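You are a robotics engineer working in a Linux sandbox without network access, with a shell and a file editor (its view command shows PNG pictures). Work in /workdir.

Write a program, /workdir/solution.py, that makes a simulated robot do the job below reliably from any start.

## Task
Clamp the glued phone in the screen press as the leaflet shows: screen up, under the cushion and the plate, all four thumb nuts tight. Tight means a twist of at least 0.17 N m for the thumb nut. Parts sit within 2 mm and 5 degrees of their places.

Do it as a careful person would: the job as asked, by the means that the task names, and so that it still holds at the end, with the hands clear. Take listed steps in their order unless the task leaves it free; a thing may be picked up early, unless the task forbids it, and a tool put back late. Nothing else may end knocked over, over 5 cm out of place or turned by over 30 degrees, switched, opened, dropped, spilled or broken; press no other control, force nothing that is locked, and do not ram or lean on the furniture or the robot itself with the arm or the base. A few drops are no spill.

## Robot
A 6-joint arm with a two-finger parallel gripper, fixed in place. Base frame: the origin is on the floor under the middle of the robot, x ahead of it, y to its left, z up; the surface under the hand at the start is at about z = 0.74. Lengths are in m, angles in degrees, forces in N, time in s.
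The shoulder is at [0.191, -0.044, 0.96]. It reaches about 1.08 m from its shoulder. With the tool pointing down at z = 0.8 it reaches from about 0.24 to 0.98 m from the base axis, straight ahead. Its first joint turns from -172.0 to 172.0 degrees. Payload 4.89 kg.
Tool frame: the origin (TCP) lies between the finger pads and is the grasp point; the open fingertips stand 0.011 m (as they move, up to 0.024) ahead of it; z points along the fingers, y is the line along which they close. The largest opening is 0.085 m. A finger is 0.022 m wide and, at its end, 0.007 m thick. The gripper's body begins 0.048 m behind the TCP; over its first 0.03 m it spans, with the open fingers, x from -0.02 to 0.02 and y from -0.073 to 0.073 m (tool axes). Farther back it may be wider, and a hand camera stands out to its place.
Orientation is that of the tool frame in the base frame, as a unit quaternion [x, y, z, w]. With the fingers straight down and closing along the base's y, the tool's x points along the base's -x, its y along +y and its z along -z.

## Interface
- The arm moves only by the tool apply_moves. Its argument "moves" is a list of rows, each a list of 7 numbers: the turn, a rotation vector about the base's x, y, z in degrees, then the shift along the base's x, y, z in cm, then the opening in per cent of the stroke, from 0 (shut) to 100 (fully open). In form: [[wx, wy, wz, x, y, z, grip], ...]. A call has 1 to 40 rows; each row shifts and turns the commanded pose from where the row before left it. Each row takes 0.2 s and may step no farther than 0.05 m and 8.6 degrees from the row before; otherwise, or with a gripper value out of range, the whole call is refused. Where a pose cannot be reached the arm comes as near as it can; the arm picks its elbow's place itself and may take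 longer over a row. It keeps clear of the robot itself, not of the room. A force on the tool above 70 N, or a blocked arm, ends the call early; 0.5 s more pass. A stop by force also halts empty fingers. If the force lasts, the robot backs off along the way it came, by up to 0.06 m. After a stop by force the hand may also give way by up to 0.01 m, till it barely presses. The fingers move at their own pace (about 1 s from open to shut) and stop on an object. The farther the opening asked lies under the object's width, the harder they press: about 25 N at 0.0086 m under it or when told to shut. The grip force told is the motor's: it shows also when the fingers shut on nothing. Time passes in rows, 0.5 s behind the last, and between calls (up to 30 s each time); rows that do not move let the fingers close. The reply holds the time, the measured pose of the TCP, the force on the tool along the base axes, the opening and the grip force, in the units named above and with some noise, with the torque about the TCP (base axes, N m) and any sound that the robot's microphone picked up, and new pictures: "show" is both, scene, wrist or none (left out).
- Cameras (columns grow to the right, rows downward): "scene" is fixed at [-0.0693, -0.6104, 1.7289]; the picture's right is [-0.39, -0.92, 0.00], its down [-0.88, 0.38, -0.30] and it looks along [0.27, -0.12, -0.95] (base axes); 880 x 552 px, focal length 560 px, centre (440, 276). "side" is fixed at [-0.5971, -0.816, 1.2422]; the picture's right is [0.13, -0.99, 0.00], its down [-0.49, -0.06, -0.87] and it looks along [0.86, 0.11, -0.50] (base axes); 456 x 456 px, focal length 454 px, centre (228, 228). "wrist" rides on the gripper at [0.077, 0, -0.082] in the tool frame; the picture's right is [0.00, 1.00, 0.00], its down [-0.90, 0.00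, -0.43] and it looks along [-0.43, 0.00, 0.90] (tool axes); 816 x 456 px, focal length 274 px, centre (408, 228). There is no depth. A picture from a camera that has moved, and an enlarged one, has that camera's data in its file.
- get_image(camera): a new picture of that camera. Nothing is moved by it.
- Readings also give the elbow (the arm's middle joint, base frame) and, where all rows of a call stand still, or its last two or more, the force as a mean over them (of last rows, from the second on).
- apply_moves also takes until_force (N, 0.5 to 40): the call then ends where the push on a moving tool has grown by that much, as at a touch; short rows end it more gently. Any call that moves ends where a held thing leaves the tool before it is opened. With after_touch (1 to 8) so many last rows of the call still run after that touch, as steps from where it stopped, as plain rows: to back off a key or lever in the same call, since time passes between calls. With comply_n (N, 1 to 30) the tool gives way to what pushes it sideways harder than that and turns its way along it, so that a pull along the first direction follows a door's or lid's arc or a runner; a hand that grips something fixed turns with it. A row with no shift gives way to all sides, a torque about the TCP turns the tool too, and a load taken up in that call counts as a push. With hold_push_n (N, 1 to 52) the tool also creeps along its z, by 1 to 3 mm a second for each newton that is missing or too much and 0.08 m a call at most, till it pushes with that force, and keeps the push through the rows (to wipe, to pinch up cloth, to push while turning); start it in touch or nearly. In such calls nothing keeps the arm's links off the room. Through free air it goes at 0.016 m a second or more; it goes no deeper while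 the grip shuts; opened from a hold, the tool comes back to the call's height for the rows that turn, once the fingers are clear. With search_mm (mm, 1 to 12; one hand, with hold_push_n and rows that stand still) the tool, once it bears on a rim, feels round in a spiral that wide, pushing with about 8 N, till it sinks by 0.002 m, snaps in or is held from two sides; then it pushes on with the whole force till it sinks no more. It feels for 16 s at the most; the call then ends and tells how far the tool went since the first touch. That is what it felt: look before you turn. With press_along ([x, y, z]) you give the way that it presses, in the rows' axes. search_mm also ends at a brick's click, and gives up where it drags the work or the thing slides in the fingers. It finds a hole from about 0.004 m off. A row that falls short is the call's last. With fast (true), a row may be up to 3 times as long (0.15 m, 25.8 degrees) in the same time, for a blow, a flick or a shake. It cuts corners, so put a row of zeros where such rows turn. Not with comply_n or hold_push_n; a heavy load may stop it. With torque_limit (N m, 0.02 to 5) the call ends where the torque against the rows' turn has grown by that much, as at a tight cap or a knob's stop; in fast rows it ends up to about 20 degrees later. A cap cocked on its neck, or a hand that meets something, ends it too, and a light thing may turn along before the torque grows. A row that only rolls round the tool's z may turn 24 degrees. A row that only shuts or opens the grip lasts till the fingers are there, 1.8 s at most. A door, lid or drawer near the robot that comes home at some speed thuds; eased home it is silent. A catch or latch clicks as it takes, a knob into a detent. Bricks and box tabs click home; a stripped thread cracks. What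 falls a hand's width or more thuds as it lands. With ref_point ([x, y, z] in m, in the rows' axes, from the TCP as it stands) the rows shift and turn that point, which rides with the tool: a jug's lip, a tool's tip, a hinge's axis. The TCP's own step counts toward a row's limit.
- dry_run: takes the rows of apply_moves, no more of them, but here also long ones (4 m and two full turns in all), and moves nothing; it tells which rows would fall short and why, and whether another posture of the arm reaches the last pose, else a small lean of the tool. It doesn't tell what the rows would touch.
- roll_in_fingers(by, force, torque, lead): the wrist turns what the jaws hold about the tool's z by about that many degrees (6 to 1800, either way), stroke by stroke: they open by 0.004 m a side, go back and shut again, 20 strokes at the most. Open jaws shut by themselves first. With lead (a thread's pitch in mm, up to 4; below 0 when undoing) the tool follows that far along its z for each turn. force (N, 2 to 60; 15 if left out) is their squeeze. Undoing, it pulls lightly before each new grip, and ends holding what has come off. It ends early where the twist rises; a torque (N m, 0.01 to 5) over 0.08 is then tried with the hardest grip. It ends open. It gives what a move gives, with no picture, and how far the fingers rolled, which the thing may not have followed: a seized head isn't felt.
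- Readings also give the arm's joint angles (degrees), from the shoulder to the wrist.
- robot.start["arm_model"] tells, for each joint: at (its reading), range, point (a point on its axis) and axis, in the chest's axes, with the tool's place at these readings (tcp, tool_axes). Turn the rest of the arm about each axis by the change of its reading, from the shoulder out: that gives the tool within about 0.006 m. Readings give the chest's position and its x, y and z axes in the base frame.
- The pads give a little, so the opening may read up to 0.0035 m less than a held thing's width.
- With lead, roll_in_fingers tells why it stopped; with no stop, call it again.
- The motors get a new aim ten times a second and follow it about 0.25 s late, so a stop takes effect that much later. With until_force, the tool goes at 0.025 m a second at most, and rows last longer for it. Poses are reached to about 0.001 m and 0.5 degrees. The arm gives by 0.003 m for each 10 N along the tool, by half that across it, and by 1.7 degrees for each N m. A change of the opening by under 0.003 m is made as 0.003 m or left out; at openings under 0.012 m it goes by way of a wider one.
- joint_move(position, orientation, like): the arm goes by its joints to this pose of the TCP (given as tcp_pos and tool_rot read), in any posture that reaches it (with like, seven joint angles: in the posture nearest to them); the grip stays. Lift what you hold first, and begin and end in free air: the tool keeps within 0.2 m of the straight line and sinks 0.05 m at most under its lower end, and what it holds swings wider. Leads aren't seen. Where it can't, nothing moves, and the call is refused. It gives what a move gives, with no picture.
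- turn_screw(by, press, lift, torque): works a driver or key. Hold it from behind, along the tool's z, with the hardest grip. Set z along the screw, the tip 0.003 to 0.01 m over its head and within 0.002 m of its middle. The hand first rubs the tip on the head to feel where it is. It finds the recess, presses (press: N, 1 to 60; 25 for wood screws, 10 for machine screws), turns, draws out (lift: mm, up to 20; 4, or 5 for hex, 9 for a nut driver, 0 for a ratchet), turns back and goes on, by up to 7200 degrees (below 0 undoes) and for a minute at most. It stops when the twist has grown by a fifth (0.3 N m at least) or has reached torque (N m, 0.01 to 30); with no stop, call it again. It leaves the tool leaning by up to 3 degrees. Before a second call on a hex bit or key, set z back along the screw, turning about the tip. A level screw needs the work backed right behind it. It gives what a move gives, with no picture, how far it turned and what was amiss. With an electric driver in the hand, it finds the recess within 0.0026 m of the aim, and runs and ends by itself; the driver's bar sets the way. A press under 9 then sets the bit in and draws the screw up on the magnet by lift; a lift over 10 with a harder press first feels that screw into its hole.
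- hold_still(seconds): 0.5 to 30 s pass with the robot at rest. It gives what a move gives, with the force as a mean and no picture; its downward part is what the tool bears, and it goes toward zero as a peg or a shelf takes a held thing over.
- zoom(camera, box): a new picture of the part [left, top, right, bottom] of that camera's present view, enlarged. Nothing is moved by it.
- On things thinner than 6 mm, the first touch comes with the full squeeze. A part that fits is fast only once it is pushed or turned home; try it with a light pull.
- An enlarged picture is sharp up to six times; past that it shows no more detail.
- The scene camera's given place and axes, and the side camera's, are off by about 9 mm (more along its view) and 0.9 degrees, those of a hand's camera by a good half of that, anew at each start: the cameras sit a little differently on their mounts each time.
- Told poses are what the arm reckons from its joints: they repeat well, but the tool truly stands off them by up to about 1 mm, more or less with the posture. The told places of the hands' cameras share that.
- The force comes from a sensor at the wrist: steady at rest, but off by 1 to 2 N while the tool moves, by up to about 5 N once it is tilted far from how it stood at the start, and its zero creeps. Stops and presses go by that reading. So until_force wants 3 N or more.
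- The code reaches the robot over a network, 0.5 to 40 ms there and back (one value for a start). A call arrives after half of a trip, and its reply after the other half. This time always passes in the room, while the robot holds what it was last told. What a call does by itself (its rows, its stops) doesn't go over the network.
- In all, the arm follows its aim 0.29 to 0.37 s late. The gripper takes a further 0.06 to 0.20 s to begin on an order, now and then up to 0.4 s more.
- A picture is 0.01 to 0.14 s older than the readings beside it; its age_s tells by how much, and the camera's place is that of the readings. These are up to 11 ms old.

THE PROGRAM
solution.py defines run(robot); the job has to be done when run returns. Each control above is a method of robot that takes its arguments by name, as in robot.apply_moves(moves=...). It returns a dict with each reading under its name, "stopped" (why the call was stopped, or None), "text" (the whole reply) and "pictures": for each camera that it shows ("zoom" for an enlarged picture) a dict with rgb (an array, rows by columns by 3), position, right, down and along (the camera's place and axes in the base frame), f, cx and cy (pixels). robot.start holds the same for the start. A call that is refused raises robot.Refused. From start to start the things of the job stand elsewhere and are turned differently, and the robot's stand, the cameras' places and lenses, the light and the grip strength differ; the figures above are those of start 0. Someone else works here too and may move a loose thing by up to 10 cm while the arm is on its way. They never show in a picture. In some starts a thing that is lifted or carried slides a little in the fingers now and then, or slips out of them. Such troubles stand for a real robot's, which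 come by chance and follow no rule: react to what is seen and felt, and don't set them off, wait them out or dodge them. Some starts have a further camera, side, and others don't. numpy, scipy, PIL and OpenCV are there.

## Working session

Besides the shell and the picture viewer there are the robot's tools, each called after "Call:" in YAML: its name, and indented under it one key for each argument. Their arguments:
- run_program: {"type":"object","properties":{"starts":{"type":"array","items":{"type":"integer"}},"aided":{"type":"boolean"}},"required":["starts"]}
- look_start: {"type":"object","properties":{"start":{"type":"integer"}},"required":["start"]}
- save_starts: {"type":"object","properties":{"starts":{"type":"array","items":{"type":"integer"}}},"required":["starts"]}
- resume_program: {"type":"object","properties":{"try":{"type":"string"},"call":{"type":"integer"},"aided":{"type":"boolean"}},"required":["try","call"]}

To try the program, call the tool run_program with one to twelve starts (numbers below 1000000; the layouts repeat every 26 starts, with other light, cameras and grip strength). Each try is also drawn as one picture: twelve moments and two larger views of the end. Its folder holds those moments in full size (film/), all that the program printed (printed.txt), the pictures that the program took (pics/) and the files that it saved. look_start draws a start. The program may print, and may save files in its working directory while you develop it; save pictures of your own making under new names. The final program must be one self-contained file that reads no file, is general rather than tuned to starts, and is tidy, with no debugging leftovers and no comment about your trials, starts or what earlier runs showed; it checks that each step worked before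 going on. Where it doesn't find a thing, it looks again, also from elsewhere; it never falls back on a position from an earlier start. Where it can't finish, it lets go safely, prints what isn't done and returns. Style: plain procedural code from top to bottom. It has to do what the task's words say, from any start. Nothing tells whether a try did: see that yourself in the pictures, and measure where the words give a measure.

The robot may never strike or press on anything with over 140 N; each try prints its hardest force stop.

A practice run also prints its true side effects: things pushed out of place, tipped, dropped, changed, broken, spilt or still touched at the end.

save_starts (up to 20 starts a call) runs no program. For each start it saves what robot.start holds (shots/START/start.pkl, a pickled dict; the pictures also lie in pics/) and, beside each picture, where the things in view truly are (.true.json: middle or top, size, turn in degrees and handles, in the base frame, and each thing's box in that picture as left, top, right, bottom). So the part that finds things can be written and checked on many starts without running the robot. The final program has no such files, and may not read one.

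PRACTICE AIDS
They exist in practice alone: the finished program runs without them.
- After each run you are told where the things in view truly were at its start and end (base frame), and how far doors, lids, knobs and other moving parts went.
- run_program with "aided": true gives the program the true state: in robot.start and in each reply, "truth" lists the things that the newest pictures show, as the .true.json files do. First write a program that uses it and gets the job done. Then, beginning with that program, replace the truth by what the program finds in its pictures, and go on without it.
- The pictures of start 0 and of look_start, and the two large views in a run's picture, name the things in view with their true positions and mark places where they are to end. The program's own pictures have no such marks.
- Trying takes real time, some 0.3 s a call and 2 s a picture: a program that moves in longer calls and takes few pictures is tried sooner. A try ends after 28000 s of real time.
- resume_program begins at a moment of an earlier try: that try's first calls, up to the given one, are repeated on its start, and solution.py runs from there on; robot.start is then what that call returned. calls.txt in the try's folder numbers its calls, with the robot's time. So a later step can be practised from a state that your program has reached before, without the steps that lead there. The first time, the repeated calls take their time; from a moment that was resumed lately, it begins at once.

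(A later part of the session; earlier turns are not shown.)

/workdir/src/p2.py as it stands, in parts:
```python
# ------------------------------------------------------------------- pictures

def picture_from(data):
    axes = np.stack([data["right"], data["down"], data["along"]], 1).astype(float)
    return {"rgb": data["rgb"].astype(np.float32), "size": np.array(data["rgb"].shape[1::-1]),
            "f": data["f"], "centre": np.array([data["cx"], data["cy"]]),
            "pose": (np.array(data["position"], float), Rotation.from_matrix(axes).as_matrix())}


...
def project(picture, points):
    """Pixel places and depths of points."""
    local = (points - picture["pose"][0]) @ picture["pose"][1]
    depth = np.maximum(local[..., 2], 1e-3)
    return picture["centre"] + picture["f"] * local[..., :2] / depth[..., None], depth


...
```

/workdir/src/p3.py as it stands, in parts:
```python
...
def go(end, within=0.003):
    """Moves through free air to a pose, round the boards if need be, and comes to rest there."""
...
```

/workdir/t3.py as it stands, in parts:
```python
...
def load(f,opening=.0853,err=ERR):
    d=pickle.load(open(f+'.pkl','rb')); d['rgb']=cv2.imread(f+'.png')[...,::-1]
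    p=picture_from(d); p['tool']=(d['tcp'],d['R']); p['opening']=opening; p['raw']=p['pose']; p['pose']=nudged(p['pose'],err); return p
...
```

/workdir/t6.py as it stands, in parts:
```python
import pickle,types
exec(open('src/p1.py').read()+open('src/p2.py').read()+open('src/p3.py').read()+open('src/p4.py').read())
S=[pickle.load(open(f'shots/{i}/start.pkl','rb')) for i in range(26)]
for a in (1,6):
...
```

```bash
cd /workdir; cat runs/008_start1/log.txt | cut -c1-200; cat runs/008_start1/calls.txt; head -150 runs/008_start6/log.txt | cut -c1-170
```

```text
    0.0  survey
    0.0    sightings pic base [0.2076, -0.7746, 0.74] 0.5 -> [[0.9959 (0.1366,-0.6836,0.7400 y65.0 t0.0)]]
    0.0    sightings pic phone [0.2076, -0.7746, 0.74] 0.5 -> [[0.9561 (-0.0364,-0.8236,0.7400 y75.0 t0.0)] [0.4395 (0.5876,-0.3616,0.7400 y130.0 t0.0)]]
    0.0    sightings pic cushion [0.2076, -0.7746, 0.74] 0.5 -> [[0.9292 (0.1196,-0.9316,0.7400 y25.0 t0.0)]]
    0.0    sightings pic plate [0.2076, -0.7746, 0.74] 0.5 -> [[0.9847 (0.2516,-0.4726,0.7400 y0.0 t0.0)] [0.53 (0.5366,-0.4966,0.7400 y10.0 t0.0)] [0.5234 (0.1136,-0.6226,0.7400 y65.0 t0.0)] [0.4981 
    0.0    sightings pic nut [0.2076, -0.7746, 0.74] 0.5 -> [[0.9774 (0.3671,-0.7111,0.7400 y0.0 t0.0)] [0.9659 (0.2951,-0.8161,0.7400 y0.0 t0.0)] [0.9616 (0.3401,-0.8491,0.7400 y0.0 t0.0)] [0.9547 (0
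    0.0    swing_to -97.21
    0.0      !! swing_to Refused('it found no way there; nothing moved')
    0.0    !! survey Refused('it found no way there; nothing moved')
    0.0  make_safe
1 0.1 s get_image
2 10.9 s apply_moves
3 12.8 s apply_moves
4 13.7 s apply_moves
5 14.6 s apply_moves
6 15.5 s apply_moves
    0.0  survey
    0.0    sightings pic base [0.5355, -0.4357, 0.74] 0.5 -> [[0.9981 (0.4345,-0.4707,0.7400 y140.0 t0.0)]]
    0.0    sightings pic phone [0.5355, -0.4357, 0.74] 0.5 -> [[0.9694 (0.4475,-0.6677,0.7400 y30.0 t0.0)]]
    0.0    sightings pic cushion [0.5355, -0.4357, 0.74] 0.5 -> [[0.9061 (0.6845,-0.6317,0.7400 y100.0 t0.0)]]
    0.0    sightings pic plate [0.5355, -0.4357, 0.74] 0.5 -> [[0.9836 (0.5525,-0.2117,0.7400 y135.0 t0.0)] [0.5422 (0.6695,0.0133,0.7400 y60.0 t0.0)] [0.5165 (0.4415,-0.
    0.0    sightings pic nut [0.5355, -0.4357, 0.74] 0.5 -> [[0.9726 (0.7010,-0.3122,0.7400 y0.0 t0.0)] [0.9711 (0.6920,-0.2582,0.7400 y0.0 t0.0)] [0.9494 (0.6560,-0.4352
    0.0    swing_to -60.51
   14.3  calibrate
   14.3    find base
   16.9      go (0.4345,-0.4707,0.8450 y140.0 t0.0) miss [ 0.3 -0.5 -0.2] 0.35 2.6s j7 -25 cl 0.383
   16.9      sightings pic1 base [0.4345, -0.4707, 0.74] 0.14 -> [[0.8018 (0.4325,-0.4707,0.7400 y140.0 t0.0)]]
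   16.9      fit w1 e250 s1e-05 share 0.34 d [-3.1  0.9 -0. ] [-0.   0.  -1.1] (0.4342,-0.4734,0.7400 y138.9 t0.0)
   16.9      fit w1 e250 s0.02 share 0.97 d [ 0.1 -0.1 -5.1] [ 0.   0.1 -1.5] (0.4342,-0.4732,0.7349 y137.4 t0.1)
   16.9    <- (0.4342,-0.4732,0.7349 y137.4 t0.1)
   20.3    go (0.4342,-0.4732,0.8800 y115.5 t0.0) miss [-0.2  0.6  0.1] 0.14 3.4s j7 0 cl 0.384
   20.3    fit w2 e250 s0.02 share 0.98 d [-0.6 -0.9 -4.7] [-0.2 -0.2 -0.1] (0.4352,-0.4730,0.7353 y137.4 t0.3)
   24.7    go (0.4103,-0.5215,0.8400 y-8.4 t0.0) miss [-0.2 -1.   0.1] 0.31 4.4s j7 120 cl 0.376
   24.7    fit w3 e250 s0.02 share 0.84 d [-7.9 -0.3 -4.2] [-0.6 -0.1 -0.1] (0.4402,-0.4784,0.7358 y137.3 t0.6)
   30.5    go (0.4224,-0.5258,0.8400 y142.5 t0.0) miss [-1.1 -0.5 -1. ] 0.34 4.9s j7 -30 cl 0.391
   30.5    fit w4 e250 s0.02 share 0.93 d [-0.6  0.3 -4.8] [ 0.3 -0.3  0.1] (0.4345,-0.4738,0.7352 y137.5 t0.4)
   34.9    go (0.4342,-0.4732,0.8400 y-124.5 t0.0) miss [0.7 0.  0.3] 0.23 3.4s j7 -120 cl 0.368
   34.9    fit w5 e250 s0.02 share 0.92 d [-2.1  1.7 -4.9] [0.4 0.1 0. ] (0.4346,-0.4759,0.7351 y137.4 t0.4)
   34.9    mount [-0.74  2.65 -3.72 -4.26  1.51  4.95] bench 0.74 (0.4358,-0.4749,0.7400 y137.2 t0.0)
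   36.4    go (0.4358,-0.4749,0.8450 y-124.6 t0.0) miss [0.2 0.2 0.3] 0.24 1.5s j7 -120 cl 0.369
   37.6    go (0.4358,-0.4749,0.8209 y-124.6 t0.0) miss [-1.1 -0.1 -0.6] 0.24 1.2s j7 -120 cl 0.360
   40.5    send 11 {'until_force': 4.0} (0.4361,-0.4749,0.7892 y-124.5 t0.3) F [-0.4, -0.4, 0.2] w 0.0 
   43.3    send 17 {'until_force': 4.0} (0.4360,-0.4746,0.7811 y-124.5 t0.3) F [-0.3, -0.7, 0.8] w 0.0 stopped in row 11: the force on the tool changed by as much as was 
   44.4    mount [-0.75  2.81 -4.07 -4.27  1.52  4.93] bench 0.74038 (0.4358,-0.4749,0.7404 y137.2 t0.0)
   44.4  put_in phone
   44.4    ready_press
   44.4    find phone
   47.8      go (0.4475,-0.6677,0.8454 y-150.0 t0.0) miss [ 0.3 -0.2 -0.4] 0.43 2.1s j7 -100 cl 0.373
   47.8      sightings pic6 phone [0.4475, -0.6677, 0.74] 0.14 -> [[0.9899 (0.4495,-0.6717,0.7404 y30.0 t0.0)]]
   47.8      fit w6 e126 s1e-05 share 0.70 d [-1.  -0.2 -0. ] [-0.   0.  -0.7] (0.4486,-0.6724,0.7404 y29.3 t0.0)
   47.8      fit w6 e126 s0.02 share 0.96 d [ 0.2  0.3 -2. ] [ 0.2 -1.2 -0.1] (0.4487,-0.6720,0.7384 y29.2 t1.2)
   47.8    <- (0.4487,-0.6720,0.7384 y29.2 t1.2)
   47.8    pick phone (0.4487,-0.6720,0.7384 y29.2 t1.2) [[0 0 0] [0 0 0.012] [0 0 -0.012] [180 0 0] [180 0 0.012] [180 0 -0.012]]
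   49.8      go (0.4484,-0.6722,0.8454 y-150.8 t1.2) miss [-0.1  0.1 -0.2] 0.23 2.0s j7 -100 cl 0.374
   55.0      go (0.4484,-0.6722,0.7799 y-150.8 t1.2) miss [0.4 0.7 0.7] 0.4 5.2s j7 -99 cl 0.354
   55.0      fit w7 e126 s1e-05 share 0.83 d [-0.1  0.2  0. ] [ 0.  -0.   0.1] (0.4486,-0.6719,0.7384 y29.3 t1.2)
   60.0      go (0.4482,-0.6721,0.7799 y-150.7 t1.2) miss [ 0.1  0.3 -0.3] 0.39 5.0s j7 -99 cl 0.354
   62.9      send 11 {'until_force': 4.0} (0.4479,-0.6719,0.7585 y-150.7 t1.2) F [-0.3, 0.5, 0.2] w 0.0732 
   66.6    place phone
   69.7      go (0.3541,-0.5628,0.8454 y137.2 t0.0) miss [-0.1 -0.2  0.1] 0.27 3.1s j7 -32 cl 0.422
   69.7      fit w8 e126 s0.002 share 0.98 d [ 0.7 -0.4  0.4] [ 0.  -0.9 -0. ] (0.3538,-0.5622,0.8248 y136.9 t0.7)
   69.7      held (0.0006,0.0004,0.0208 y0.0 t0.9) w 0.0592
   69.7      fit w8 e250 s1e-05 share 0.72 d [-1.1  0.1 -0. ] [ 0.  0. -0.] (0.4364,-0.4757,0.7404 y137.1 t0.0)
   69.7      lower_onto (0.4358,-0.4749,0.7572 y137.2 t0.0) 0.033
   71.7        go (0.4357,-0.4753,0.8454 y137.2 t0.9) miss [ 0.5 -0.3 -0.1] 0.41 2.0s j7 -22 cl 0.347
   75.5        send 16 {'until_force': 4.0} (0.4359,-0.4751,0.7994 y137.1 t1.0) F [0.2, 0.0, -1.1] w 0.0592 
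   80.5        go (0.4357,-0.4753,0.7982 y137.2 t0.9) miss [-0.6  0.1  0.4] 0.24 5.0s j7 -22 cl 0.339
   85.9        send 25 {'until_force': 4.0} (0.4357,-0.4752,0.7765 y137.1 t1.2) F [-0.5, -0.1, 0.7] w 0.0592 stopped in row 24: the force on the tool changed by as much a
   85.9      <- True
   86.9    is_seated phone
   86.9      look_at_press
   89.4        go (0.4358,-0.4749,0.8454 y137.2 t0.0) miss [-0.4 -0.  -0.1] 0.14 1.2s j7 -22 cl 0.380
   89.4        fit w9 e190 s1e-05 share 0.96 d [ 0.5  0.1 -0. ] [-0.  0.  0.] (0.4353,-0.4746,0.7404 y137.2 t0.0)
   89.4      <- pic9
   89.4      fit w9 e126 s0.003 share 0.76 d [-0.4 -0.3 -1.2] [ 0.1  1.  -0.1] (0.4358,-0.4746,0.7559 y137.0 t1.0)
   89.4    <- True
   89.4  put_in cushion
   89.4    ready_press
   89.4    find cushion
   92.0      go (0.6845,-0.6317,0.8454 y100.0 t0.0) miss [0.9 0.3 0.3] 0.26 2.6s j7 26 cl 0.138
   92.0      sightings pic10 cushion [0.6845, -0.6317, 0.74] 0.14 -> [[0.9864 (0.6845,-0.6337,0.7404 y100.0 t0.0)]]
   92.0      fit w10 e126 s1e-05 share 1.00 d [0.  0.3 0. ] [-0.  -0.  -0.1] (0.6842,-0.6337,0.7404 y99.9 t0.0)
   92.0    <- (0.6842,-0.6337,0.7404 y99.9 t0.0)
   92.0    pick cushion (0.6842,-0.6337,0.7404 y99.9 t0.0) [[0 0 0] [0 0 0.012] [0 0 -0.012] [180 0 0] [180 0 0.012] [180 0 -0.012]]
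   94.0      go (0.6842,-0.6337,0.8454 y99.9 t0.0) miss [-0.1 -0.7 -0.3] 0.37 2.0s j7 26 cl 0.138
   98.0      go (0.6842,-0.6337,0.7811 y99.9 t0.0) miss [-0.3 -0.3  0.1] 0.34 4.0s j7 26 cl 0.106
   98.0      fit w11 e126 s1e-05 share 1.00 d [ 0.2  0.2 -0. ] [-0. -0. -0.] (0.6840,-0.6336,0.7404 y99.9 t0.0)
  103.0      go (0.6840,-0.6336,0.7811 y99.9 t0.0) miss [-0.4 -0.2 -0. ] 0.29 5.0s j7 26 cl 0.106
  105.7      send 10 {'until_force': 4.0} (0.6836,-0.6338,0.7606 y99.7 t0.2) F [-0.1, -0.3, 0.3] w 0.0724 
  109.6    place cushion
  112.7      go (0.5169,-0.3866,0.8454 y137.2 t0.0) miss [ 0.4  0.2 -0.4] 0.43 3.1s j7 -10 cl 0.273
  112.7      fit w12 e126 s0.002 share 0.95 d [-1.  -0.4 -4.1] [-0.   0.1  0.3] (0.5181,-0.3865,0.8199 y137.1 t0.3)
  112.7      held (-0.0010,0.0004,0.0250 y-0.3 t0.1) w 0.0572
  112.7      fit w12 e190 s1e-05 share 0.67 d [ 1.3 -1.  -0. ] [-0.   0.  -0.2] (0.4351,-0.4730,0.7404 y137.0 t0.0)
  112.7      lower_onto (0.4353,-0.4746,0.7672 y137.2 t0.0) 0.033
  114.8        go (0.4344,-0.4742,0.8454 y136.8 t0.1) miss [-0.5 -0.5  0.2] 0.28 2.1s j7 -21 cl 0.346
  118.5        send 15 {'until_force': 4.0} (0.4343,-0.4744,0.8019 y136.9 t0.4) F [0.1, -0.5, -0.3] w 0.0572 
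  123.5        go (0.4344,-0.4742,0.8024 y136.8 t0.1) miss [ 0.1 -0.3  0.1] 0.28 5.0s j7 -21 cl 0.339
  127.2        send 15 {'until_force': 4.0} (0.4344,-0.4746,0.7884 y136.9 t0.3) F [-0.3, 0.0, 2.2] w 0.0572 
  127.2      <- True
  128.4    is_seated cushion
  128.4      look_at_press
  130.7        go (0.4353,-0.4746,0.8454 y137.2 t0.0) miss [0.1 0.3 0. ] 0.54 1.2s j7 -22 cl 0.380
  130.7        fit w13 e190 s1e-05 share 0.96 d [-0.1  0.2 -0. ] [-0.  0.  0.] (0.4353,-0.4748,0.7404 y137.2 t0.0)
  130.7      <- pic13
  130.7      fit w13 e126 s0.003 share 0.95 d [ 0.6 -0.   0.4] [-0.  -0.  -0.3] (0.4349,-0.4744,0.7676 y136.9 t0.1)
  130.7    <- True
  130.7  put_in plate
  130.7    ready_press
  130.7    find plate
  133.3      go (0.5525,-0.2117,0.8454 y135.0 t0.0) miss [-0.2 -0.5  0.3] 0.16 2.6s j7 7 cl 0.286
  133.3      sightings pic14 plate [0.5525, -0.2117, 0.74] 0.14 -> [[0.9985 (0.5485,-0.2237,0.7404 y135.0 t0.0)] [0.43 (0.4225,-0.3857,0.7404 y135.0 t0.0)]]
  133.3      fit w14 e208 s1e-05 share 0.84 d [ 4.1 -0.8 -0. ] [ 0.  -0.   0.3] (0.5461,-0.2202,0.7404 y135.3 t0.0)
  133.3    <- (0.5461,-0.2202,0.7404 y135.3 t0.0)
  133.3    pick plate (0.5461,-0.2202,0.7404 y135.3 t0.0) [[0 0 0]]
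  135.3      go (0.5461,-0.2202,0.8454 y135.3 t0.0) miss [-0.1  0.2 -0.4] 0.16 2.0s j7 6 cl 0.291
  136.6      go (0.5461,-0.2202,0.8085 y135.3 t0.0) miss [ 0.2 -0.1 -0.1] 0.16 1.3s j7 6 cl 0.275
  136.6      fit w15 e208 s1e-05 share 0.79 d [-0.1  0.1 -0. ] [-0.  -0.  -0.1] (0.5461,-0.2204,0.7404 y135.2 t0.0)
  137.9      go (0.5461,-0.2204,0.8085 y135.2 t0.0) miss [0.2 0.1 0. ] 0.39 1.3s j7 6 cl 0.275
  142.0      send 17 {'until_force': 4.0} (0.5464,-0.2206,0.7764 y135.4 t0.5) F [0.2, 0.0, 0.3] w 0.0396 
  145.1    place plate
  147.1      go (0.5441,-0.3574,0.8454 y137.2 t0.0) miss [-0.2 -0.1 -0.2] 0.4 2.0s j7 -6 cl 0.215
  147.1      fit w16 e208 s0.002 share 0.90 d [-0.8 -0.5 -1.2] [-0.   0.2 -0.2] (0.5446,-0.3572,0.8080 y136.4 t0.3)
  147.1      held (-0.0007,0.0005,0.0373 y0.2 t0.2) w 0.018
  147.1      fit w16 e190 s1e-05 share 0.68 d [ 1.8 -0.3 -0. ] [-0.   0.  -0.1] (0.4341,-0.4734,0.7404 y137.1 t0.0)
  147.1      lower_onto (0.4353,-0.4748,0.7762 y137.2 t0.0) 0.053
  149.5        go (0.4345,-0.4748,0.8454 y137.5 t0.2) miss [0.3 0.3 0.2] 0.65 2.4s j7 -22 cl 0.314
  150.9        send 4 {'until_force': 4.0} (0.4349,-0.4754,0.8344 y137.3 t0.1) F [0.3, 0.2, -1.2] w 0.018 
  154.7        go (0.4345,-0.4748,0.8347 y137.5 t0.2) miss [0.3 0.2 0. ] 0.27 3.8s j7 -22 cl 0.312
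  160.3        send 26 {'until_force': 4.0} (0.4349,-0.4745,0.8131 y137.4 t0.2) F [-0.3, -0.5, -1.7] w 0.018 stopped in row 26: the force on the tool changed by as much a
  160.3      <- True
  161.6    is_seated plate
  161.6      look_at_press
  163.9        go (0.4353,-0.4748,0.8454 y137.2 t0.0) miss [-0.3 -0.4 -0.3] 0.26 1.2s j7 -22 cl 0.380
  163.9        fit w17 e172 s1e-05 share 0.74 d [ 0.1 -0.  -0. ] [ 0.  -0.  -0.5] (0.4352,-0.4747,0.7404 y136.7 t0.0)
  163.9      <- pic17
  163.9      fit w17 e70 s0.003 share 1.00 d [-0.9 -0.3 -2.2] [0.  0.1 0.1] (0.4361,-0.4751,0.7740 y136.8 t0.1)
  163.9    <- True
  163.9  put_nut_on 0
  163.9    look_at_press
  165.2      go (0.4352,-0.4747,0.8454 y136.7 t0.0) miss [-0.3 -0.3  0.8] 0.19 1.3s j7 -21 cl 0.380
  165.2      fit w18 e172 s1e-05 share 0.72 d [ 0.1 -0.1 -0. ] [ 0. -0. -0.] (0.4352,-0.4746,0.7404 y136.7 t0.0)
  165.2    <- pic18
  165.2    ready_press
  165.2    find nut
  167.8      go (0.7010,-0.3122,0.8454 y150.0 t0.0) miss [0.4 1.1 0. ] 0.41 2.6s j7 -7 cl 0.163
  167.8      sightings pic19 nut [0.701, -0.3122, 0.74] 0.14 -> [[0.9994 (0.6885,-0.2627,0.7404 y0.0 t0.0)] [0.9912 (0.6965,-0.3147,0.7404 y0.0 t0.0)] [0.9816 (0.6505,-0.
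  167.8      fit w19 e72 s1e-05 share 1.00 d [-0.1 -0.4  0. ] [ 0.   0.  -0.5] (0.6964,-0.3151,0.7404 y-0.5 t0.0)
  167.8    <- (0.6964,-0.3151,0.7404 y-0.5 t0.0)
  167.8    pick nut (0.6964,-0.3151,0.7404 y0.0 t0.0) [[0 0 0] [15 0 0] [30 0 0] [45 0 0] [60 0 0] [75 0 0]]
  169.3      go (0.6964,-0.3151,0.8454 y150.0 t0.0) miss [-0.2 -0.8 -0.2] 0.23 1.5s j7 -7 cl 0.166
  174.5      go (0.6964,-0.3151,0.7915 y150.0 t0.0) miss [ 0.2  0.1 -0.2] 0.16 5.2s j7 -7 cl 0.139
  174.5      fit w20 e72 s1e-05 share 0.00 d [0. 0. 0.] [0. 0. 0.] (0.6964,-0.3151,0.7404 y0.0 t0.0)
  174.5      fit w20 e72 s0.02 share 0.00 d [0. 0. 0.] [0. 0. 0.] (0.6964,-0.3151,0.7404 y0.0 t0.0)
  174.5      !! pick Mishap('the nut is no longer where it was seen')
  174.5    !! put_nut_on Mishap('the nut is no longer where it was seen')
  174.5  make_safe
  176.8  look_at_press
  179.3    go (0.4352,-0.4746,0.8454 y136.7 t0.0) miss [-0.   0.1 -0.7] 0.36 2.5s j7 -21 cl 0.380
  179.3    fit w21 e172 s1e-05 share 0.74 d [ 0.2 -0.2 -0. ] [ 0. -0. -0.] (0.4352,-0.4743,0.7404 y136.7 t0.0)
  179.3  <- pic21
  179.3  put_nut_on 0
  179.3    look_at_press
  180.6      go (0.4352,-0.4743,0.8454 y136.7 t0.0) miss [ 0.1 -0.   0.4] 0.21 1.3s j7 -21 cl 0.380
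  180.6      fit w22 e172 s1e-05 share 0.63 d [-0.2  0.  -0. ] [ 0. -0.  0.] (0.4353,-0.4744,0.7404 y136.7 t0.0)
  180.6    <- pic22
```

View /workdir/runs/008_start6/film.png

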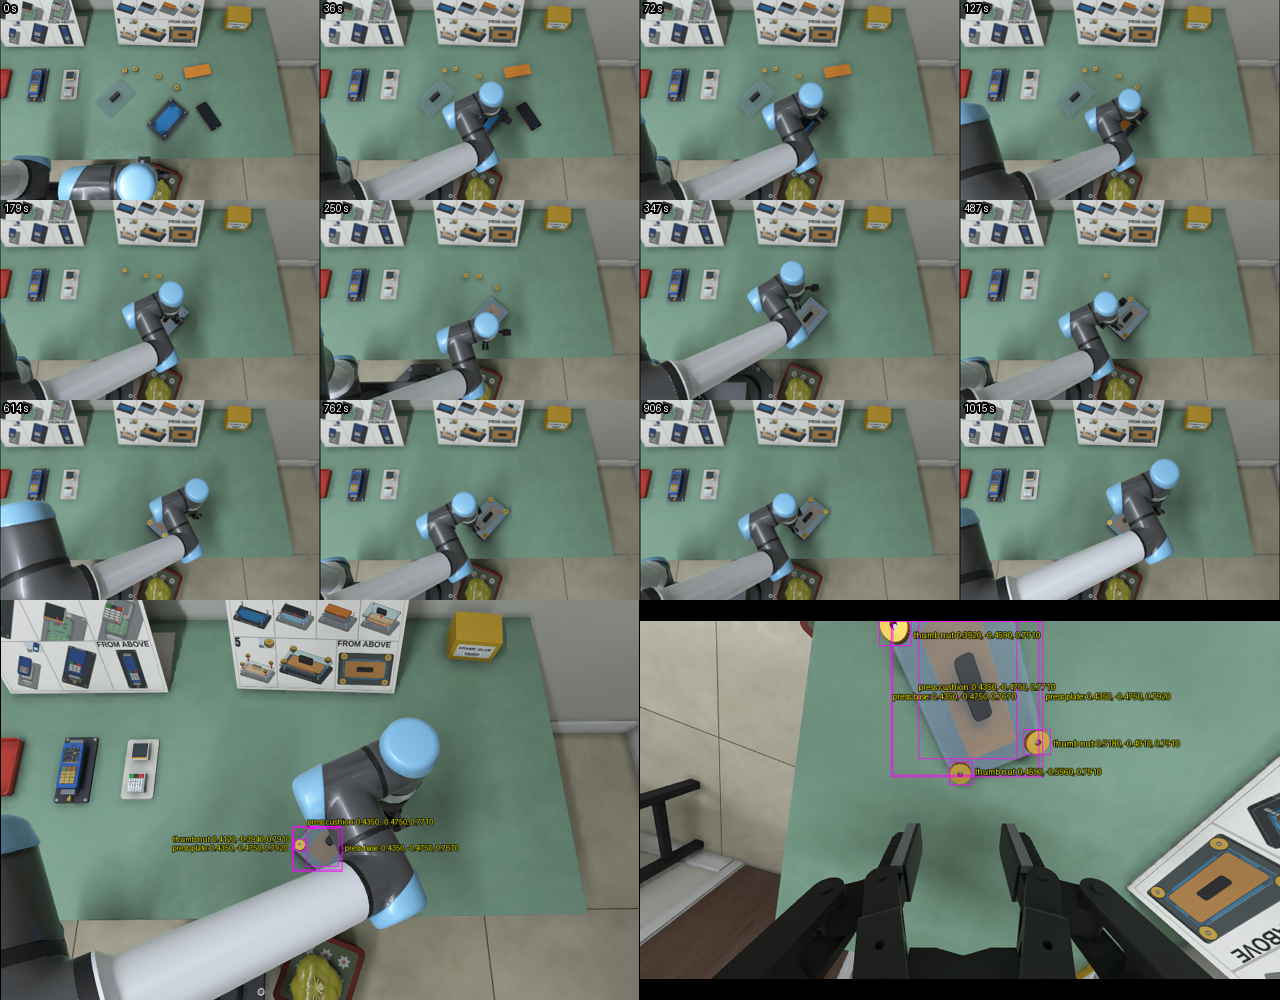

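```bash
cd /workdir && sed -n '151,262p' runs/008_start6/log.txt | cut -c1-150; ls -la --time-style=full-iso runs/008_start6/{w001.jpg,w017.jpg,w057.jpg,film.png,solution.py} runs/008_start1/{log.txt,film.png} | cut -c30-
```

```text
  180.6    ready_press
  180.6    find nut
  183.2      go (0.6964,-0.3151,0.8454 y149.5 t0.0) miss [ 0.   0.2 -0.6] 0.32 2.6s j7 -7 cl 0.166
  183.2      sightings pic23 nut [0.6964, -0.3151, 0.7404] 0.14 -> [[0.9981 (0.6579,-0.3696,0.7404 y0.0 t0.0)] [0.995 (0.6899,-0.2616,0.7404 y0.0 t0.0
  183.2      fit w23 e72 s1e-05 share 0.92 d [-1.4 -0.7  0. ] [ 0.   0.  -1.1] (0.6885,-0.2623,0.7404 y-1.1 t0.0)
  183.2    <- (0.6885,-0.2623,0.7404 y-1.1 t0.0)
  183.2    pick nut (0.6885,-0.2623,0.7404 y0.0 t0.0) [[0 0 0] [15 0 0] [30 0 0] [45 0 0] [60 0 0] [75 0 0]]
  184.9      go (0.6885,-0.2623,0.8454 y150.0 t0.0) miss [ 0.3 -0.5  0.3] 0.23 1.7s j7 -4 cl 0.176
  190.1      go (0.6885,-0.2623,0.7915 y150.0 t0.0) miss [ 0.6  0.6 -0.2] 0.26 5.2s j7 -4 cl 0.149
  190.1      fit w24 e72 s1e-05 share 0.96 d [-0.8  0.3 -0. ] [0.  0.  2.2] (0.6876,-0.2620,0.7404 y2.2 t0.0)
  195.1      go (0.6876,-0.2620,0.7915 y150.0 t0.0) miss [-0.5  0.4  0. ] 0.12 5.0s j7 -4 cl 0.149
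  198.2      send 12 {'until_force': 4.0} (0.6880,-0.2620,0.7671 y150.0 t0.1) F [-0.4, -0.5, 0.3] w 0.0384 
  201.3    start_nut 0
  205.3      go (0.3544,-0.3870,0.8454 y-91.7 t0.0) miss [0.2 0.1 0.1] 0.57 4.0s j7 -157 cl 0.442
  205.3      fit w25 e72 s0.002 share 1.00 d [-1.5 -0.4 -1.4] [ 0.1  0.2 -0. ] (0.3542,-0.3852,0.8175 y-91.5 t0.7)
  205.3      held (-0.0011,0.0004,0.0282 y0.0 t0.2) w 0.0248
  205.3      fit w26 e20 s1e-05 share 0.75 d [-0.6 -2.3  0. ] [0.  0.  3.9] (0.3517,-0.4593,0.7404 y3.9 t0.0)
  205.3      lower_onto (0.3517,-0.4593,0.7899 y-91.7 t0.0) 0.053
  207.1        go (0.3521,-0.4604,0.8454 y-91.7 t0.2) miss [0.1 0.4 0.2] 0.49 1.8s j7 -160 cl 0.440
  209.2        send 7 {'until_force': 4.0} (0.3524,-0.4606,0.8254 y-91.9 t0.2) F [0.0, -0.2, -0.1] w 0.0248 
  214.2        go (0.3521,-0.4604,0.8256 y-91.7 t0.2) miss [-0.5 -0.3  0.2] 0.46 5.0s j7 -160 cl 0.434
  216.5        send 12 {'until_force': 4.0} (0.3519,-0.4605,0.8192 y-91.5 t0.2) F [0.5, -0.2, -0.8] w 0.0248 stopped in row 9: the force on the tool c
  216.5      <- True
  225.2      send 40 {'hold_push_n': 4} (0.3527,-0.4601,0.8160 y-51.8 t0.2) F [2.3, 0.8, 5.5] w 0.0248 
  227.7      send 9 {'until_force': 3.0} (0.3528,-0.4601,0.8160 y-51.8 t0.3) F [-0.5, 0.5, 0.0] w 0.0248 stopped in row 9: the force on the tool chang
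  228.9      go (0.3527,-0.4601,0.8160 y-51.8 t0.2) miss [0.1 0.  0. ] 0.13 1.2s j7 160 cl 0.444
  230.2    run_down 0
  238.7      go (0.3517,-0.4593,0.8166 y-91.8 t0.0) miss [-0.4  0.3  0.4] 0.43 5.0s j7 -160 cl 0.432
  244.2      send 14 {'torque_limit': 0.1} (0.3519,-0.4592,0.8159 y-52.0 t0.2) F [0.5, -0.4, 2.9] w 0.0244 
  251.2      go (0.3517,-0.4593,0.8157 y-91.8 t0.0) miss [0.1 0.2 0.5] 0.19 2.5s j7 -160 cl 0.432
  256.6      send 14 {'torque_limit': 0.1} (0.3520,-0.4590,0.8145 y-52.2 t0.5) F [-0.4, -3.2, 0.5] w 0.0248 
  263.6      go (0.3517,-0.4593,0.8148 y-91.8 t0.0) miss [-0.1 -0.4 -0.1] 0.19 2.5s j7 -160 cl 0.432
  268.9      send 14 {'torque_limit': 0.1} (0.3524,-0.4595,0.8141 y-52.1 t0.1) F [3.3, 0.0, 3.3] w 0.0248 
  278.8      go (0.3517,-0.4593,0.8139 y-91.8 t0.0) miss [ 0.4  0.6 -0.4] 0.37 5.0s j7 -160 cl 0.431
  284.7      send 14 {'torque_limit': 0.1} (0.3518,-0.4590,0.8127 y-51.4 t0.3) F [1.3, -0.8, 0.5] w 0.024 
  290.7      go (0.3517,-0.4593,0.8130 y-91.8 t0.0) miss [ 0.2  0.4 -0.3] 0.25 1.3s j7 -160 cl 0.431
  295.4      send 14 {'torque_limit': 0.1} (0.3520,-0.4592,0.8119 y-51.4 t0.1) F [1.1, -0.2, 0.5] w 0.0248 
  296.4  put_nut_on 1
  296.4    look_at_press
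  298.9      go (0.4353,-0.4744,0.8454 y-43.3 t0.0) miss [-0.  -0.4  0.2] 0.23 1.4s j7 159 cl 0.374
  298.9      fit w27 e172 s1e-05 share 0.62 d [ 1.   0.3 -0. ] [-0.   0.   0.6] (0.4344,-0.4740,0.7404 y137.3 t0.0)
  298.9    <- pic27
  298.9    ready_press
  298.9    find nut
  301.1      go (0.6560,-0.4352,0.8454 y-30.0 t0.0) miss [-0.4  0.4  0.3] 0.21 2.2s j7 163 cl 0.177
  301.1      sightings pic28 nut [0.656, -0.4352, 0.74] 0.14 -> [[0.9933 (0.5915,-0.5237,0.7404 y0.0 t0.0)] [0.9907 (0.6535,-0.4377,0.7404 y0.0 t0.0)]
  301.1      fit w28 e72 s1e-05 share 0.73 d [-0.8  0.9  0. ] [-0.  -0.   1.4] (0.6526,-0.4368,0.7404 y1.4 t0.0)
  301.1    <- (0.6526,-0.4368,0.7404 y1.4 t0.0)
  301.1    pick nut (0.6526,-0.4368,0.7404 y0.0 t0.0) [[0 0 0] [15 0 0] [30 0 0] [45 0 0] [60 0 0] [75 0 0]]
  302.5      go (0.6526,-0.4368,0.8454 y-30.0 t0.0) miss [-0.3 -0.1  0.2] 0.38 1.4s j7 163 cl 0.179
  307.8      go (0.6526,-0.4368,0.7915 y-30.0 t0.0) miss [-0.1 -0.8  0.4] 0.29 5.3s j7 163 cl 0.153
  307.8      fit w29 e72 s1e-05 share 1.00 d [ 0.4 -0.4 -0. ] [0.  0.  1.1] (0.6530,-0.4372,0.7404 y1.1 t0.0)
  311.6      go (0.6530,-0.4372,0.7915 y-30.0 t0.0) miss [ 0.4  0.1 -0.1] 0.37 3.8s j7 163 cl 0.152
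  314.6      send 12 {'until_force': 4.0} (0.6537,-0.4378,0.7681 y-29.8 t0.1) F [-0.1, -0.1, 0.3] w 0.0396 
  317.7      !! pick Mishap('the nut slipped out of the fingers')
  317.7    !! put_nut_on Mishap('the nut slipped out of the fingers')
  317.7  make_safe
  319.8  look_at_press
  321.8    go (0.4344,-0.4740,0.8454 y-42.7 t0.0) miss [0.1 0.2 0.3] 0.35 2.0s j7 158 cl 0.375
  321.8    fit w30 e172 s1e-05 share 0.61 d [ 0.  -0.2 -0. ] [-0.  0.  0.] (0.4345,-0.4739,0.7404 y137.3 t0.0)
  321.8  <- pic30
  321.8  put_nut_on 1
  321.8    look_at_press
  323.2      go (0.4345,-0.4739,0.8454 y-42.7 t0.0) miss [ 0.3 -0.8  0.1] 0.4 1.4s j7 158 cl 0.375
  323.2      fit w31 e172 s1e-05 share 0.60 d [ 0.1  0.  -0. ] [-0.   0.   0.1] (0.4344,-0.4738,0.7404 y137.4 t0.0)
  323.2    <- pic31
  323.2    ready_press
  323.2    find nut
  325.3      go (0.6534,-0.4372,0.8454 y-29.8 t0.0) miss [-0.1  0.8  0.2] 0.28 2.1s j7 163 cl 0.179
  325.3      sightings pic32 nut [0.6534, -0.4372, 0.7404] 0.14 -> [[0.9883 (0.5909,-0.5237,0.7404 y0.0 t0.0)] [0.8124 (0.6529,-0.4377,0.7404 y0.0 t0.
  325.3      fit w32 e72 s1e-05 share 0.71 d [-0.   1.5  0. ] [-0.  -0.   0.5] (0.6529,-0.4362,0.7404 y0.5 t0.0)
  325.3    <- (0.6529,-0.4362,0.7404 y0.5 t0.0)
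  325.3    pick nut (0.6529,-0.4362,0.7404 y0.0 t0.0) [[0 0 0] [15 0 0] [30 0 0] [45 0 0] [60 0 0] [75 0 0]]
  326.7      go (0.6529,-0.4362,0.8454 y-30.0 t0.0) miss [ 0.3 -0.2 -0.9] 0.13 1.4s j7 163 cl 0.179
  330.7      go (0.6529,-0.4362,0.7915 y-30.0 t0.0) miss [ 0.3 -0.3 -0.2] 0.47 4.0s j7 163 cl 0.152
  330.7      fit w33 e72 s1e-05 share 1.00 d [ 0.3 -0.4 -0. ] [0.  0.  0.5] (0.6532,-0.4366,0.7404 y0.5 t0.0)
  332.0      go (0.6532,-0.4366,0.7915 y-30.0 t0.0) miss [ 0.2  0.2 -0.1] 0.34 1.3s j7 163 cl 0.152
  335.0      send 12 {'until_force': 4.0} (0.6534,-0.4363,0.7678 y-30.0 t0.3) F [0.1, -0.5, 0.4] w 0.0388 
  338.3    start_nut 1
  347.9      go (0.5037,-0.4217,0.8454 y-78.5 t0.0) miss [ 1.5  1.3 -1.1] 0.42 9.6s j7 -157 cl 0.304
  347.9      fit w34 e72 s0.002 share 0.98 d [ 0.3 -0.4 -2.9] [ 0.  -0.9  0. ] (0.5051,-0.4203,0.8148 y-78.6 t1.1)
  347.9      held (0.0003,0.0004,0.0302 y-0.0 t0.9) w 0.024
  347.9      fit w35 e20 s1e-05 share 1.00 d [-0.5 -0.7  0. ] [0.  0.  1.2] (0.5172,-0.4910,0.7404 y1.2 t0.0)
  347.9      lower_onto (0.5172,-0.4910,0.7899 y-78.5 t0.0) 0.053
  349.6        go (0.5176,-0.4911,0.8454 y-78.5 t0.9) miss [-0.7 -0.8  0.2] 0.21 1.7s j7 -160 cl 0.288
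  351.7        send 7 {'until_force': 4.0} (0.5175,-0.4909,0.8276 y-78.6 t1.0) F [-0.1, 0.1, 0.0] w 0.024 
  352.9        go (0.5176,-0.4911,0.8276 y-78.5 t0.9) miss [-0.   0.1  0.2] 0.29 1.2s j7 -160 cl 0.280
  355.1        send 12 {'until_force': 4.0} (0.5181,-0.4914,0.8213 y-78.6 t1.5) F [0.6, -0.4, 0.7] w 0.024 stopped in row 8: the force on the tool cha
  355.1      <- True
  363.8      send 40 {'hold_push_n': 4} (0.5183,-0.4911,0.8203 y-38.4 t1.1) F [1.3, 0.1, 3.4] w 0.024 
  366.1      send 9 {'until_force': 3.0} (0.5183,-0.4911,0.8204 y-38.5 t1.2) F [0.0, -0.1, 0.3] w 0.024 stopped in row 9: the force on the tool change
  367.3      go (0.5183,-0.4911,0.8203 y-38.4 t1.1) miss [0.  0.  0.1] 0.16 1.2s j7 160 cl 0.284
  368.4    run_down 1
  373.1      go (0.5172,-0.4910,0.8166 y-78.6 t0.0) miss [-0.3 -0.   0.5] 0.29 1.3s j7 -160 cl 0.276
  378.6      send 14 {'torque_limit': 0.1} (0.5178,-0.4910,0.8161 y-38.7 t0.4) F [3.6, -0.1, 2.6] w 0.0248 
  384.8      go (0.5172,-0.4910,0.8157 y-78.6 t0.0) miss [-0.3 -0.5  0.1] 0.12 1.3s j7 -160 cl 0.276
  390.5      send 14 {'torque_limit': 0.1} (0.5174,-0.4904,0.8151 y-38.2 t0.4) F [0.4, 3.5, 2.8] w 0.0244 
  399.4      go (0.5172,-0.4910,0.8148 y-78.6 t0.0) miss [ 0.1  0.4 -0. ] 0.33 3.8s j7 -160 cl 0.275
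  405.4      send 14 {'torque_limit': 0.1} (0.5177,-0.4905,0.8140 y-38.5 t0.3) F [0.5, 0.3, 3.3] w 0.0248 
  411.3      go (0.5172,-0.4910,0.8139 y-78.6 t0.0) miss [-0.2  0.5  0.2] 0.34 1.2s j7 -160 cl 0.275
  416.7      send 14 {'torque_limit': 0.1} (0.5179,-0.4909,0.8132 y-38.4 t0.3) F [1.3, 0.2, 3.5] w 0.0248 
  423.7      go (0.5172,-0.4910,0.8130 y-78.6 t0.0) miss [0.2 0.3 0.3] 0.29 2.5s j7 -160 cl 0.275
  429.0      send 14 {'torque_limit': 0.1} (0.5178,-0.4908,0.8124 y-38.4 t0.2) F [3.3, -0.2, 2.6] w 0.024 
  430.2  put_nut_on 2
  430.2    look_at_press
  433.4      go (0.4344,-0.4738,0.8454 y-42.6 t0.0) miss [ 0.8 -0.2  0.1] 0.26 2.1s j7 158 cl 0.375
  433.4      fit w36 e172 s1e-05 share 0.62 d [ 0.1  0.  -0. ] [-0.  0.  0.] (0.4344,-0.4737,0.7404 y137.4 t0.0)
  433.4    <- pic36
  433.4    ready_press
  433.4    find nut
  435.4      go (0.5930,-0.5222,0.8454 y-30.0 t0.0) miss [-0.5 -0.   0.4] 0.29 2.0s j7 155 cl 0.227
  435.4      sightings pic37 nut [0.593, -0.5222, 0.74] 0.14 -> [[0.983 (0.5925,-0.5247,0.7404 y0.0 t0.0)] [0.8176 (0.6605,-0.3767,0.7404 y0.0 t0.0)] 
449 1970-01-01 00:00:00.000000000 +0000 runs/008_start1/film.png
137 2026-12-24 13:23:51.919466158 +0000 runs/008_start1/log.txt
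631 1970-01-01 00:00:00.000000000 +0000 runs/008_start6/film.png
569 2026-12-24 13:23:31.437710679 +0000 runs/008_start6/solution.py
354 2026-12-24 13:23:59.715465808 +0000 runs/008_start6/w001.jpg
790 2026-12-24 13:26:36.593694626 +0000 runs/008_start6/w017.jpg
280 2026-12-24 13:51:13.524331020 +0000 runs/008_start6/w057.jpg
```

```bash
cd /workdir && sed -n '263,$p' runs/008_start6/log.txt | grep -v ' go (' | cut -c1-130 | grep -E 'fit|<- [0-9]|hold_push|tighten|!!|held'
```

```text
  435.4      fit w37 e72 s1e-05 share 0.69 d [-0.3  0.9  0. ] [-0.  -0.   0.1] (0.5922,-0.5238,0.7404 y0.1 t0.0)
  435.4      fit w37 e72 s0.02 share 0.73 d [ 1.1 -0.3  0.2] [-1.5 -5.3  0.9] (0.5933,-0.5241,0.7405 y1.1 t5.5)
  442.1      fit w38 e72 s1e-05 share 1.00 d [ 0.2 -0.5 -0. ] [0.  0.  1.5] (0.5924,-0.5243,0.7404 y1.5 t0.0)
  462.8      fit w39 e72 s0.002 share 0.88 d [-0.1 -0.4 -2.6] [ 0.1 -0.9  0. ] (0.4023,-0.3208,0.8137 y-83.1 t0.9)
  462.8      held (-0.0001,0.0004,0.0311 y-0.0 t0.9) w 0.0244
  462.8      fit w40 e20 s1e-05 share 0.75 d [-0.2 -1.9 -0. ] [0. 0. 1.] (0.4107,-0.3941,0.7404 y1.0 t0.0)
  482.7      send 40 {'hold_push_n': 4} (0.4114,-0.3948,0.8191 y-43.1 t1.0) F [-0.1, -3.6, 3.3] w 0.0244 
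  553.0      fit w41 e172 s1e-05 share 0.58 d [-0.3 -0.1 -0. ] [-0.   0.   0.2] (0.4346,-0.4739,0.7404 y137.6 t0.0)
  555.8      fit w42 e72 s1e-05 share 0.70 d [ 0.5 -0.   0. ] [-0.  -0.  -2.7] (0.6580,-0.3697,0.7404 y-2.7 t0.0)
  562.4      fit w43 e72 s1e-05 share 0.98 d [ 0.6 -0.6  0. ] [0.  0.  0.4] (0.6585,-0.3703,0.7404 y0.4 t0.0)
  583.2      fit w44 e72 s0.002 share 1.00 d [-0.4 -0.5 -1.4] [ 0.1 -0.  -0. ] (0.4513,-0.4864,0.8174 y-85.8 t0.3)
  583.2      held (-0.0008,0.0005,0.0285 y0.0 t0.1) w 0.0244
  583.2      fit w45 e20 s1e-05 share 1.00 d [-0.  -0.9  0. ] [ 0.  -0.   4.2] (0.4582,-0.5562,0.7404 y4.2 t0.0)
  600.4        send 4 {'hold_push_n': 8, 'search_mm': 4} (0.4589,-0.5565,0.8166 y-86.2 t0.4) F [1.4, -0.6, 1.2] w 0.0244 stopped i
  609.1      send 40 {'hold_push_n': 4} (0.4591,-0.5565,0.8154 y-46.2 t0.3) F [0.6, -0.5, 3.8] w 0.0244 
  679.3  tighten 0 0.07
  685.4      fit w46 e72 s0.0003 share 0.86 d [ 0.8 -1.1 -0. ] [ 0.  0. -0.] (0.3521,-0.4587,0.7845 y-0.0 t0.0)
  719.9  <- 275
  719.9  tighten 1 0.07
  723.8      fit w47 e72 s0.0003 share 0.96 d [ 0.  -0.1  0. ] [ 0.  0. -0.] (0.5179,-0.4901,0.7846 y-0.0 t0.0)
  756.9  <- 151
  756.9  tighten 2 0.07
  759.8      fit w48 e72 s0.0003 share 0.94 d [-0.1 -0.6 -0. ] [0. 0. 0.] (0.4109,-0.3930,0.7845 y0.0 t0.0)
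  792.9  <- 181
  792.9  tighten 3 0.07
  795.8      fit w49 e72 s0.0003 share 0.94 d [ 0.5 -0.  -0. ] [ 0.  0. -0.] (0.4587,-0.5553,0.7845 y-0.0 t0.0)
  830.5  <- 249
  830.5  tighten 0 0.25
  833.5      fit w50 e72 s0.0003 share 0.90 d [ 0.7 -0.8 -0. ] [0. 0. 0.] (0.3520,-0.4584,0.7842 y0.0 t0.0)
  856.8  <- 44
  856.8  tighten 1 0.25
  859.7      fit w51 e72 s0.0003 share 0.96 d [-0.2  0.  -0. ] [ 0.  0. -0.] (0.5177,-0.4901,0.7842 y-0.0 t0.0)
  882.7  <- 87
  882.7  tighten 2 0.25
  887.2      fit w52 e72 s0.0003 share 0.94 d [ 0.2 -0.6 -0. ] [ 0.  0. -0.] (0.4112,-0.3930,0.7842 y-0.0 t0.0)
  906.3  <- 46
  906.3  tighten 3 0.25
  909.2      fit w53 e72 s0.0003 share 0.98 d [ 0.4  0.4 -0. ] [0. 0. 0.] (0.4586,-0.5549,0.7842 y0.0 t0.0)
  926.5  <- 1
  926.5  tighten 0 0.25
  929.4      fit w54 e72 s0.0003 share 0.96 d [ 0.9 -0.4  0. ] [0. 0. 0.] (0.3522,-0.4580,0.7842 y0.0 t0.0)
  949.8  <- 0
  949.8  tighten 1 0.25
  952.7      fit w55 e72 s0.0003 share 0.98 d [-0.2  0.4 -0. ] [ 0.  0. -0.] (0.5177,-0.4897,0.7842 y-0.0 t0.0)
  972.3  <- 8
  972.3  tighten 2 0.25
  975.2      fit w56 e72 s0.0003 share 0.96 d [ 0.6 -0.4 -0. ] [ 0.  0. -0.] (0.4116,-0.3928,0.7842 y-0.0 t0.0)
  991.2  <- 0
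  991.2  tighten 3 0.25
  994.7      fit w57 e72 s0.0003 share 0.96 d [ 0.1  0.5 -0. ] [ 0.  0. -0.] (0.4583,-0.5548,0.7842 y-0.0 t0.0)
 1011.2  <- 8
```

```bash
cd /workdir
python3 - <<'E'
import cv2,numpy as np
L=[cv2.resize(cv2.imread(f'shots/{i}/pics/000_side.png'),(380,380),interpolation=cv2.INTER_AREA) for i in (1,8,27,34,0,2,4,14)]
cv2.imwrite('v/a.jpg',np.vstack([np.hstack(L[i:i+4]) for i in (0,4)]))
E
```

```text
(no output)
```

View /workdir/v/a.jpg

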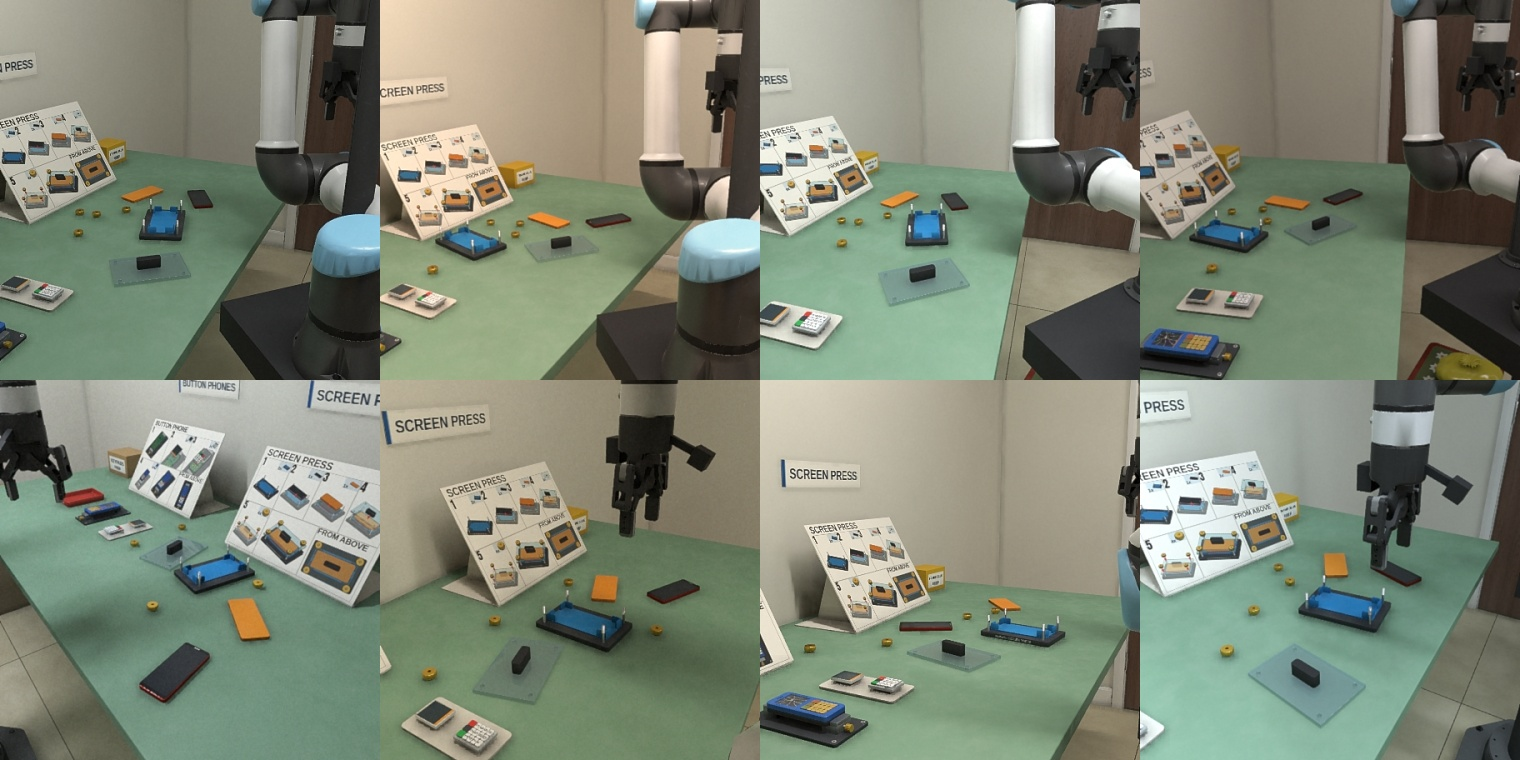

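```bash
cd /workdir && python3 - <<'E'
import pickle,numpy as np,cv2
exec(open('src/p1.py').read()+open('src/p2.py').read())
L=[]
for i in range(40):
    s=pickle.load(open(f'shots/{i}/start.pkl','rb'))
    for cam in s['pictures']:
        p=picture_from(s['pictures'][cam])
        P=np.array([[-.2,0,z] for z in np.arange(.8,1.9,.1)]); u,d=project(p,P)
        ok=np.all((u>0)&(u<p['size']),1)&(d>.05)
        if ok.sum()>=3:
            print(i,cam,P[ok,2].min().round(1),P[ok,2].max().round(1),p['pose'][0])
            im=s['pictures'][cam]['rgb'][...,::-1].copy()
            for q,z in zip(u[ok],P[ok,2]): cv2.circle(im,tuple(q.astype(int)),3,(0,0,255),-1); cv2.putText(im,f'{z:.1f}',tuple(q.astype(int)+4),0,.5,(0,255,255),1)
            cv2.putText(im,str(i),(10,40),0,1.2,(0,0,255),2)
            L.append(cv2.resize(im,(380,380),interpolation=cv2.INTER_AREA))
L=L[:8]
while len(L)%4: L.append(L[0]*0)
cv2.imwrite('v/a.jpg',np.vstack([np.hstack(L[i:i+4]) for i in range(0,len(L),4)]))
E
```

```text
11 side 0.8 1.2 [1.8607 0.5382 1.3079]
36 side 0.8 1.2 [ 1.6809 -0.0067  1.2546]
37 side 0.8 1.2 [1.5621 0.5047 1.2178]
```

View /workdir/v/a.jpg

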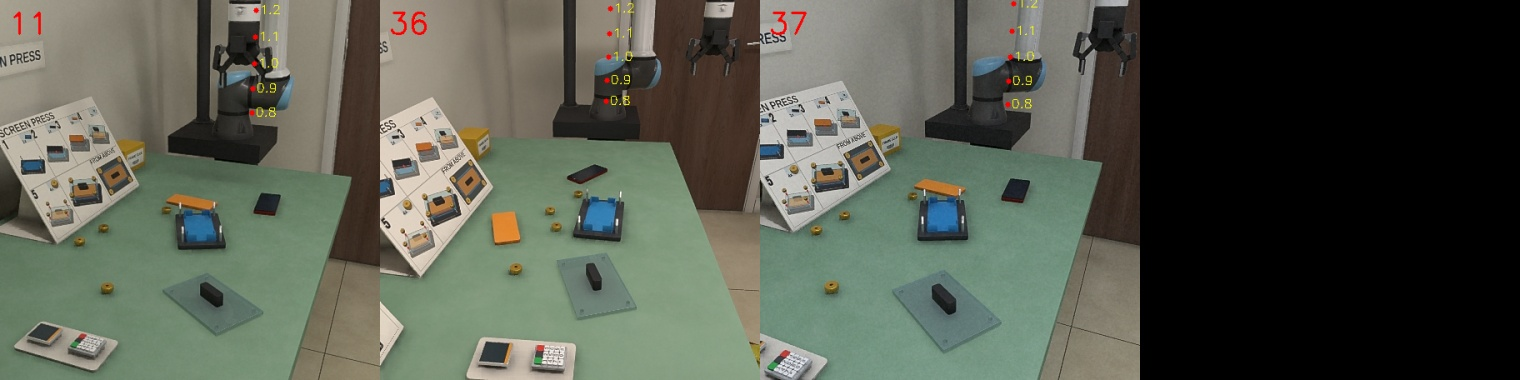

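```bash
cd /workdir && python3 - <<'E'
import pickle,numpy as np,cv2
exec(open('src/p1.py').read()+open('src/p2.py').read())
A=[];b=[]
for i,(u,v) in ((11,(203,60)),(36,(187,60)),(37,(200,60)),(1,(362,100)),(8,(365,100))):
    s=pickle.load(open(f'shots/{i}/start.pkl','rb')); p=picture_from(s['pictures']['side'])
    d=p['pose'][1]@np.r_[(np.array([u,v])*456/380-p['centre'])/p['f'],1]; n=np.array([-d[1],d[0]]); n/=np.linalg.norm(n)
    A.append(n); b.append(n@p['pose'][0][:2]); print(i,p['pose'][0],p['f'])
x=np.linalg.lstsq(np.array(A),np.array(b),rcond=None)[0]; print(x,np.array(A)@x-b)
E
```

```text
11 [1.8607 0.5382 1.3079] 626.4
36 [ 1.6809 -0.0067  1.2546] 477.8
37 [1.5621 0.5047 1.2178] 503.1
1 [0.5093 0.4673 1.3028] 585.5
8 [0.4119 0.5    1.2538] 572.1
[-0.07480223 -0.17442432] [ 0.00308478 -0.00074551 -0.00076197 -0.00784968  0.00639236]
```

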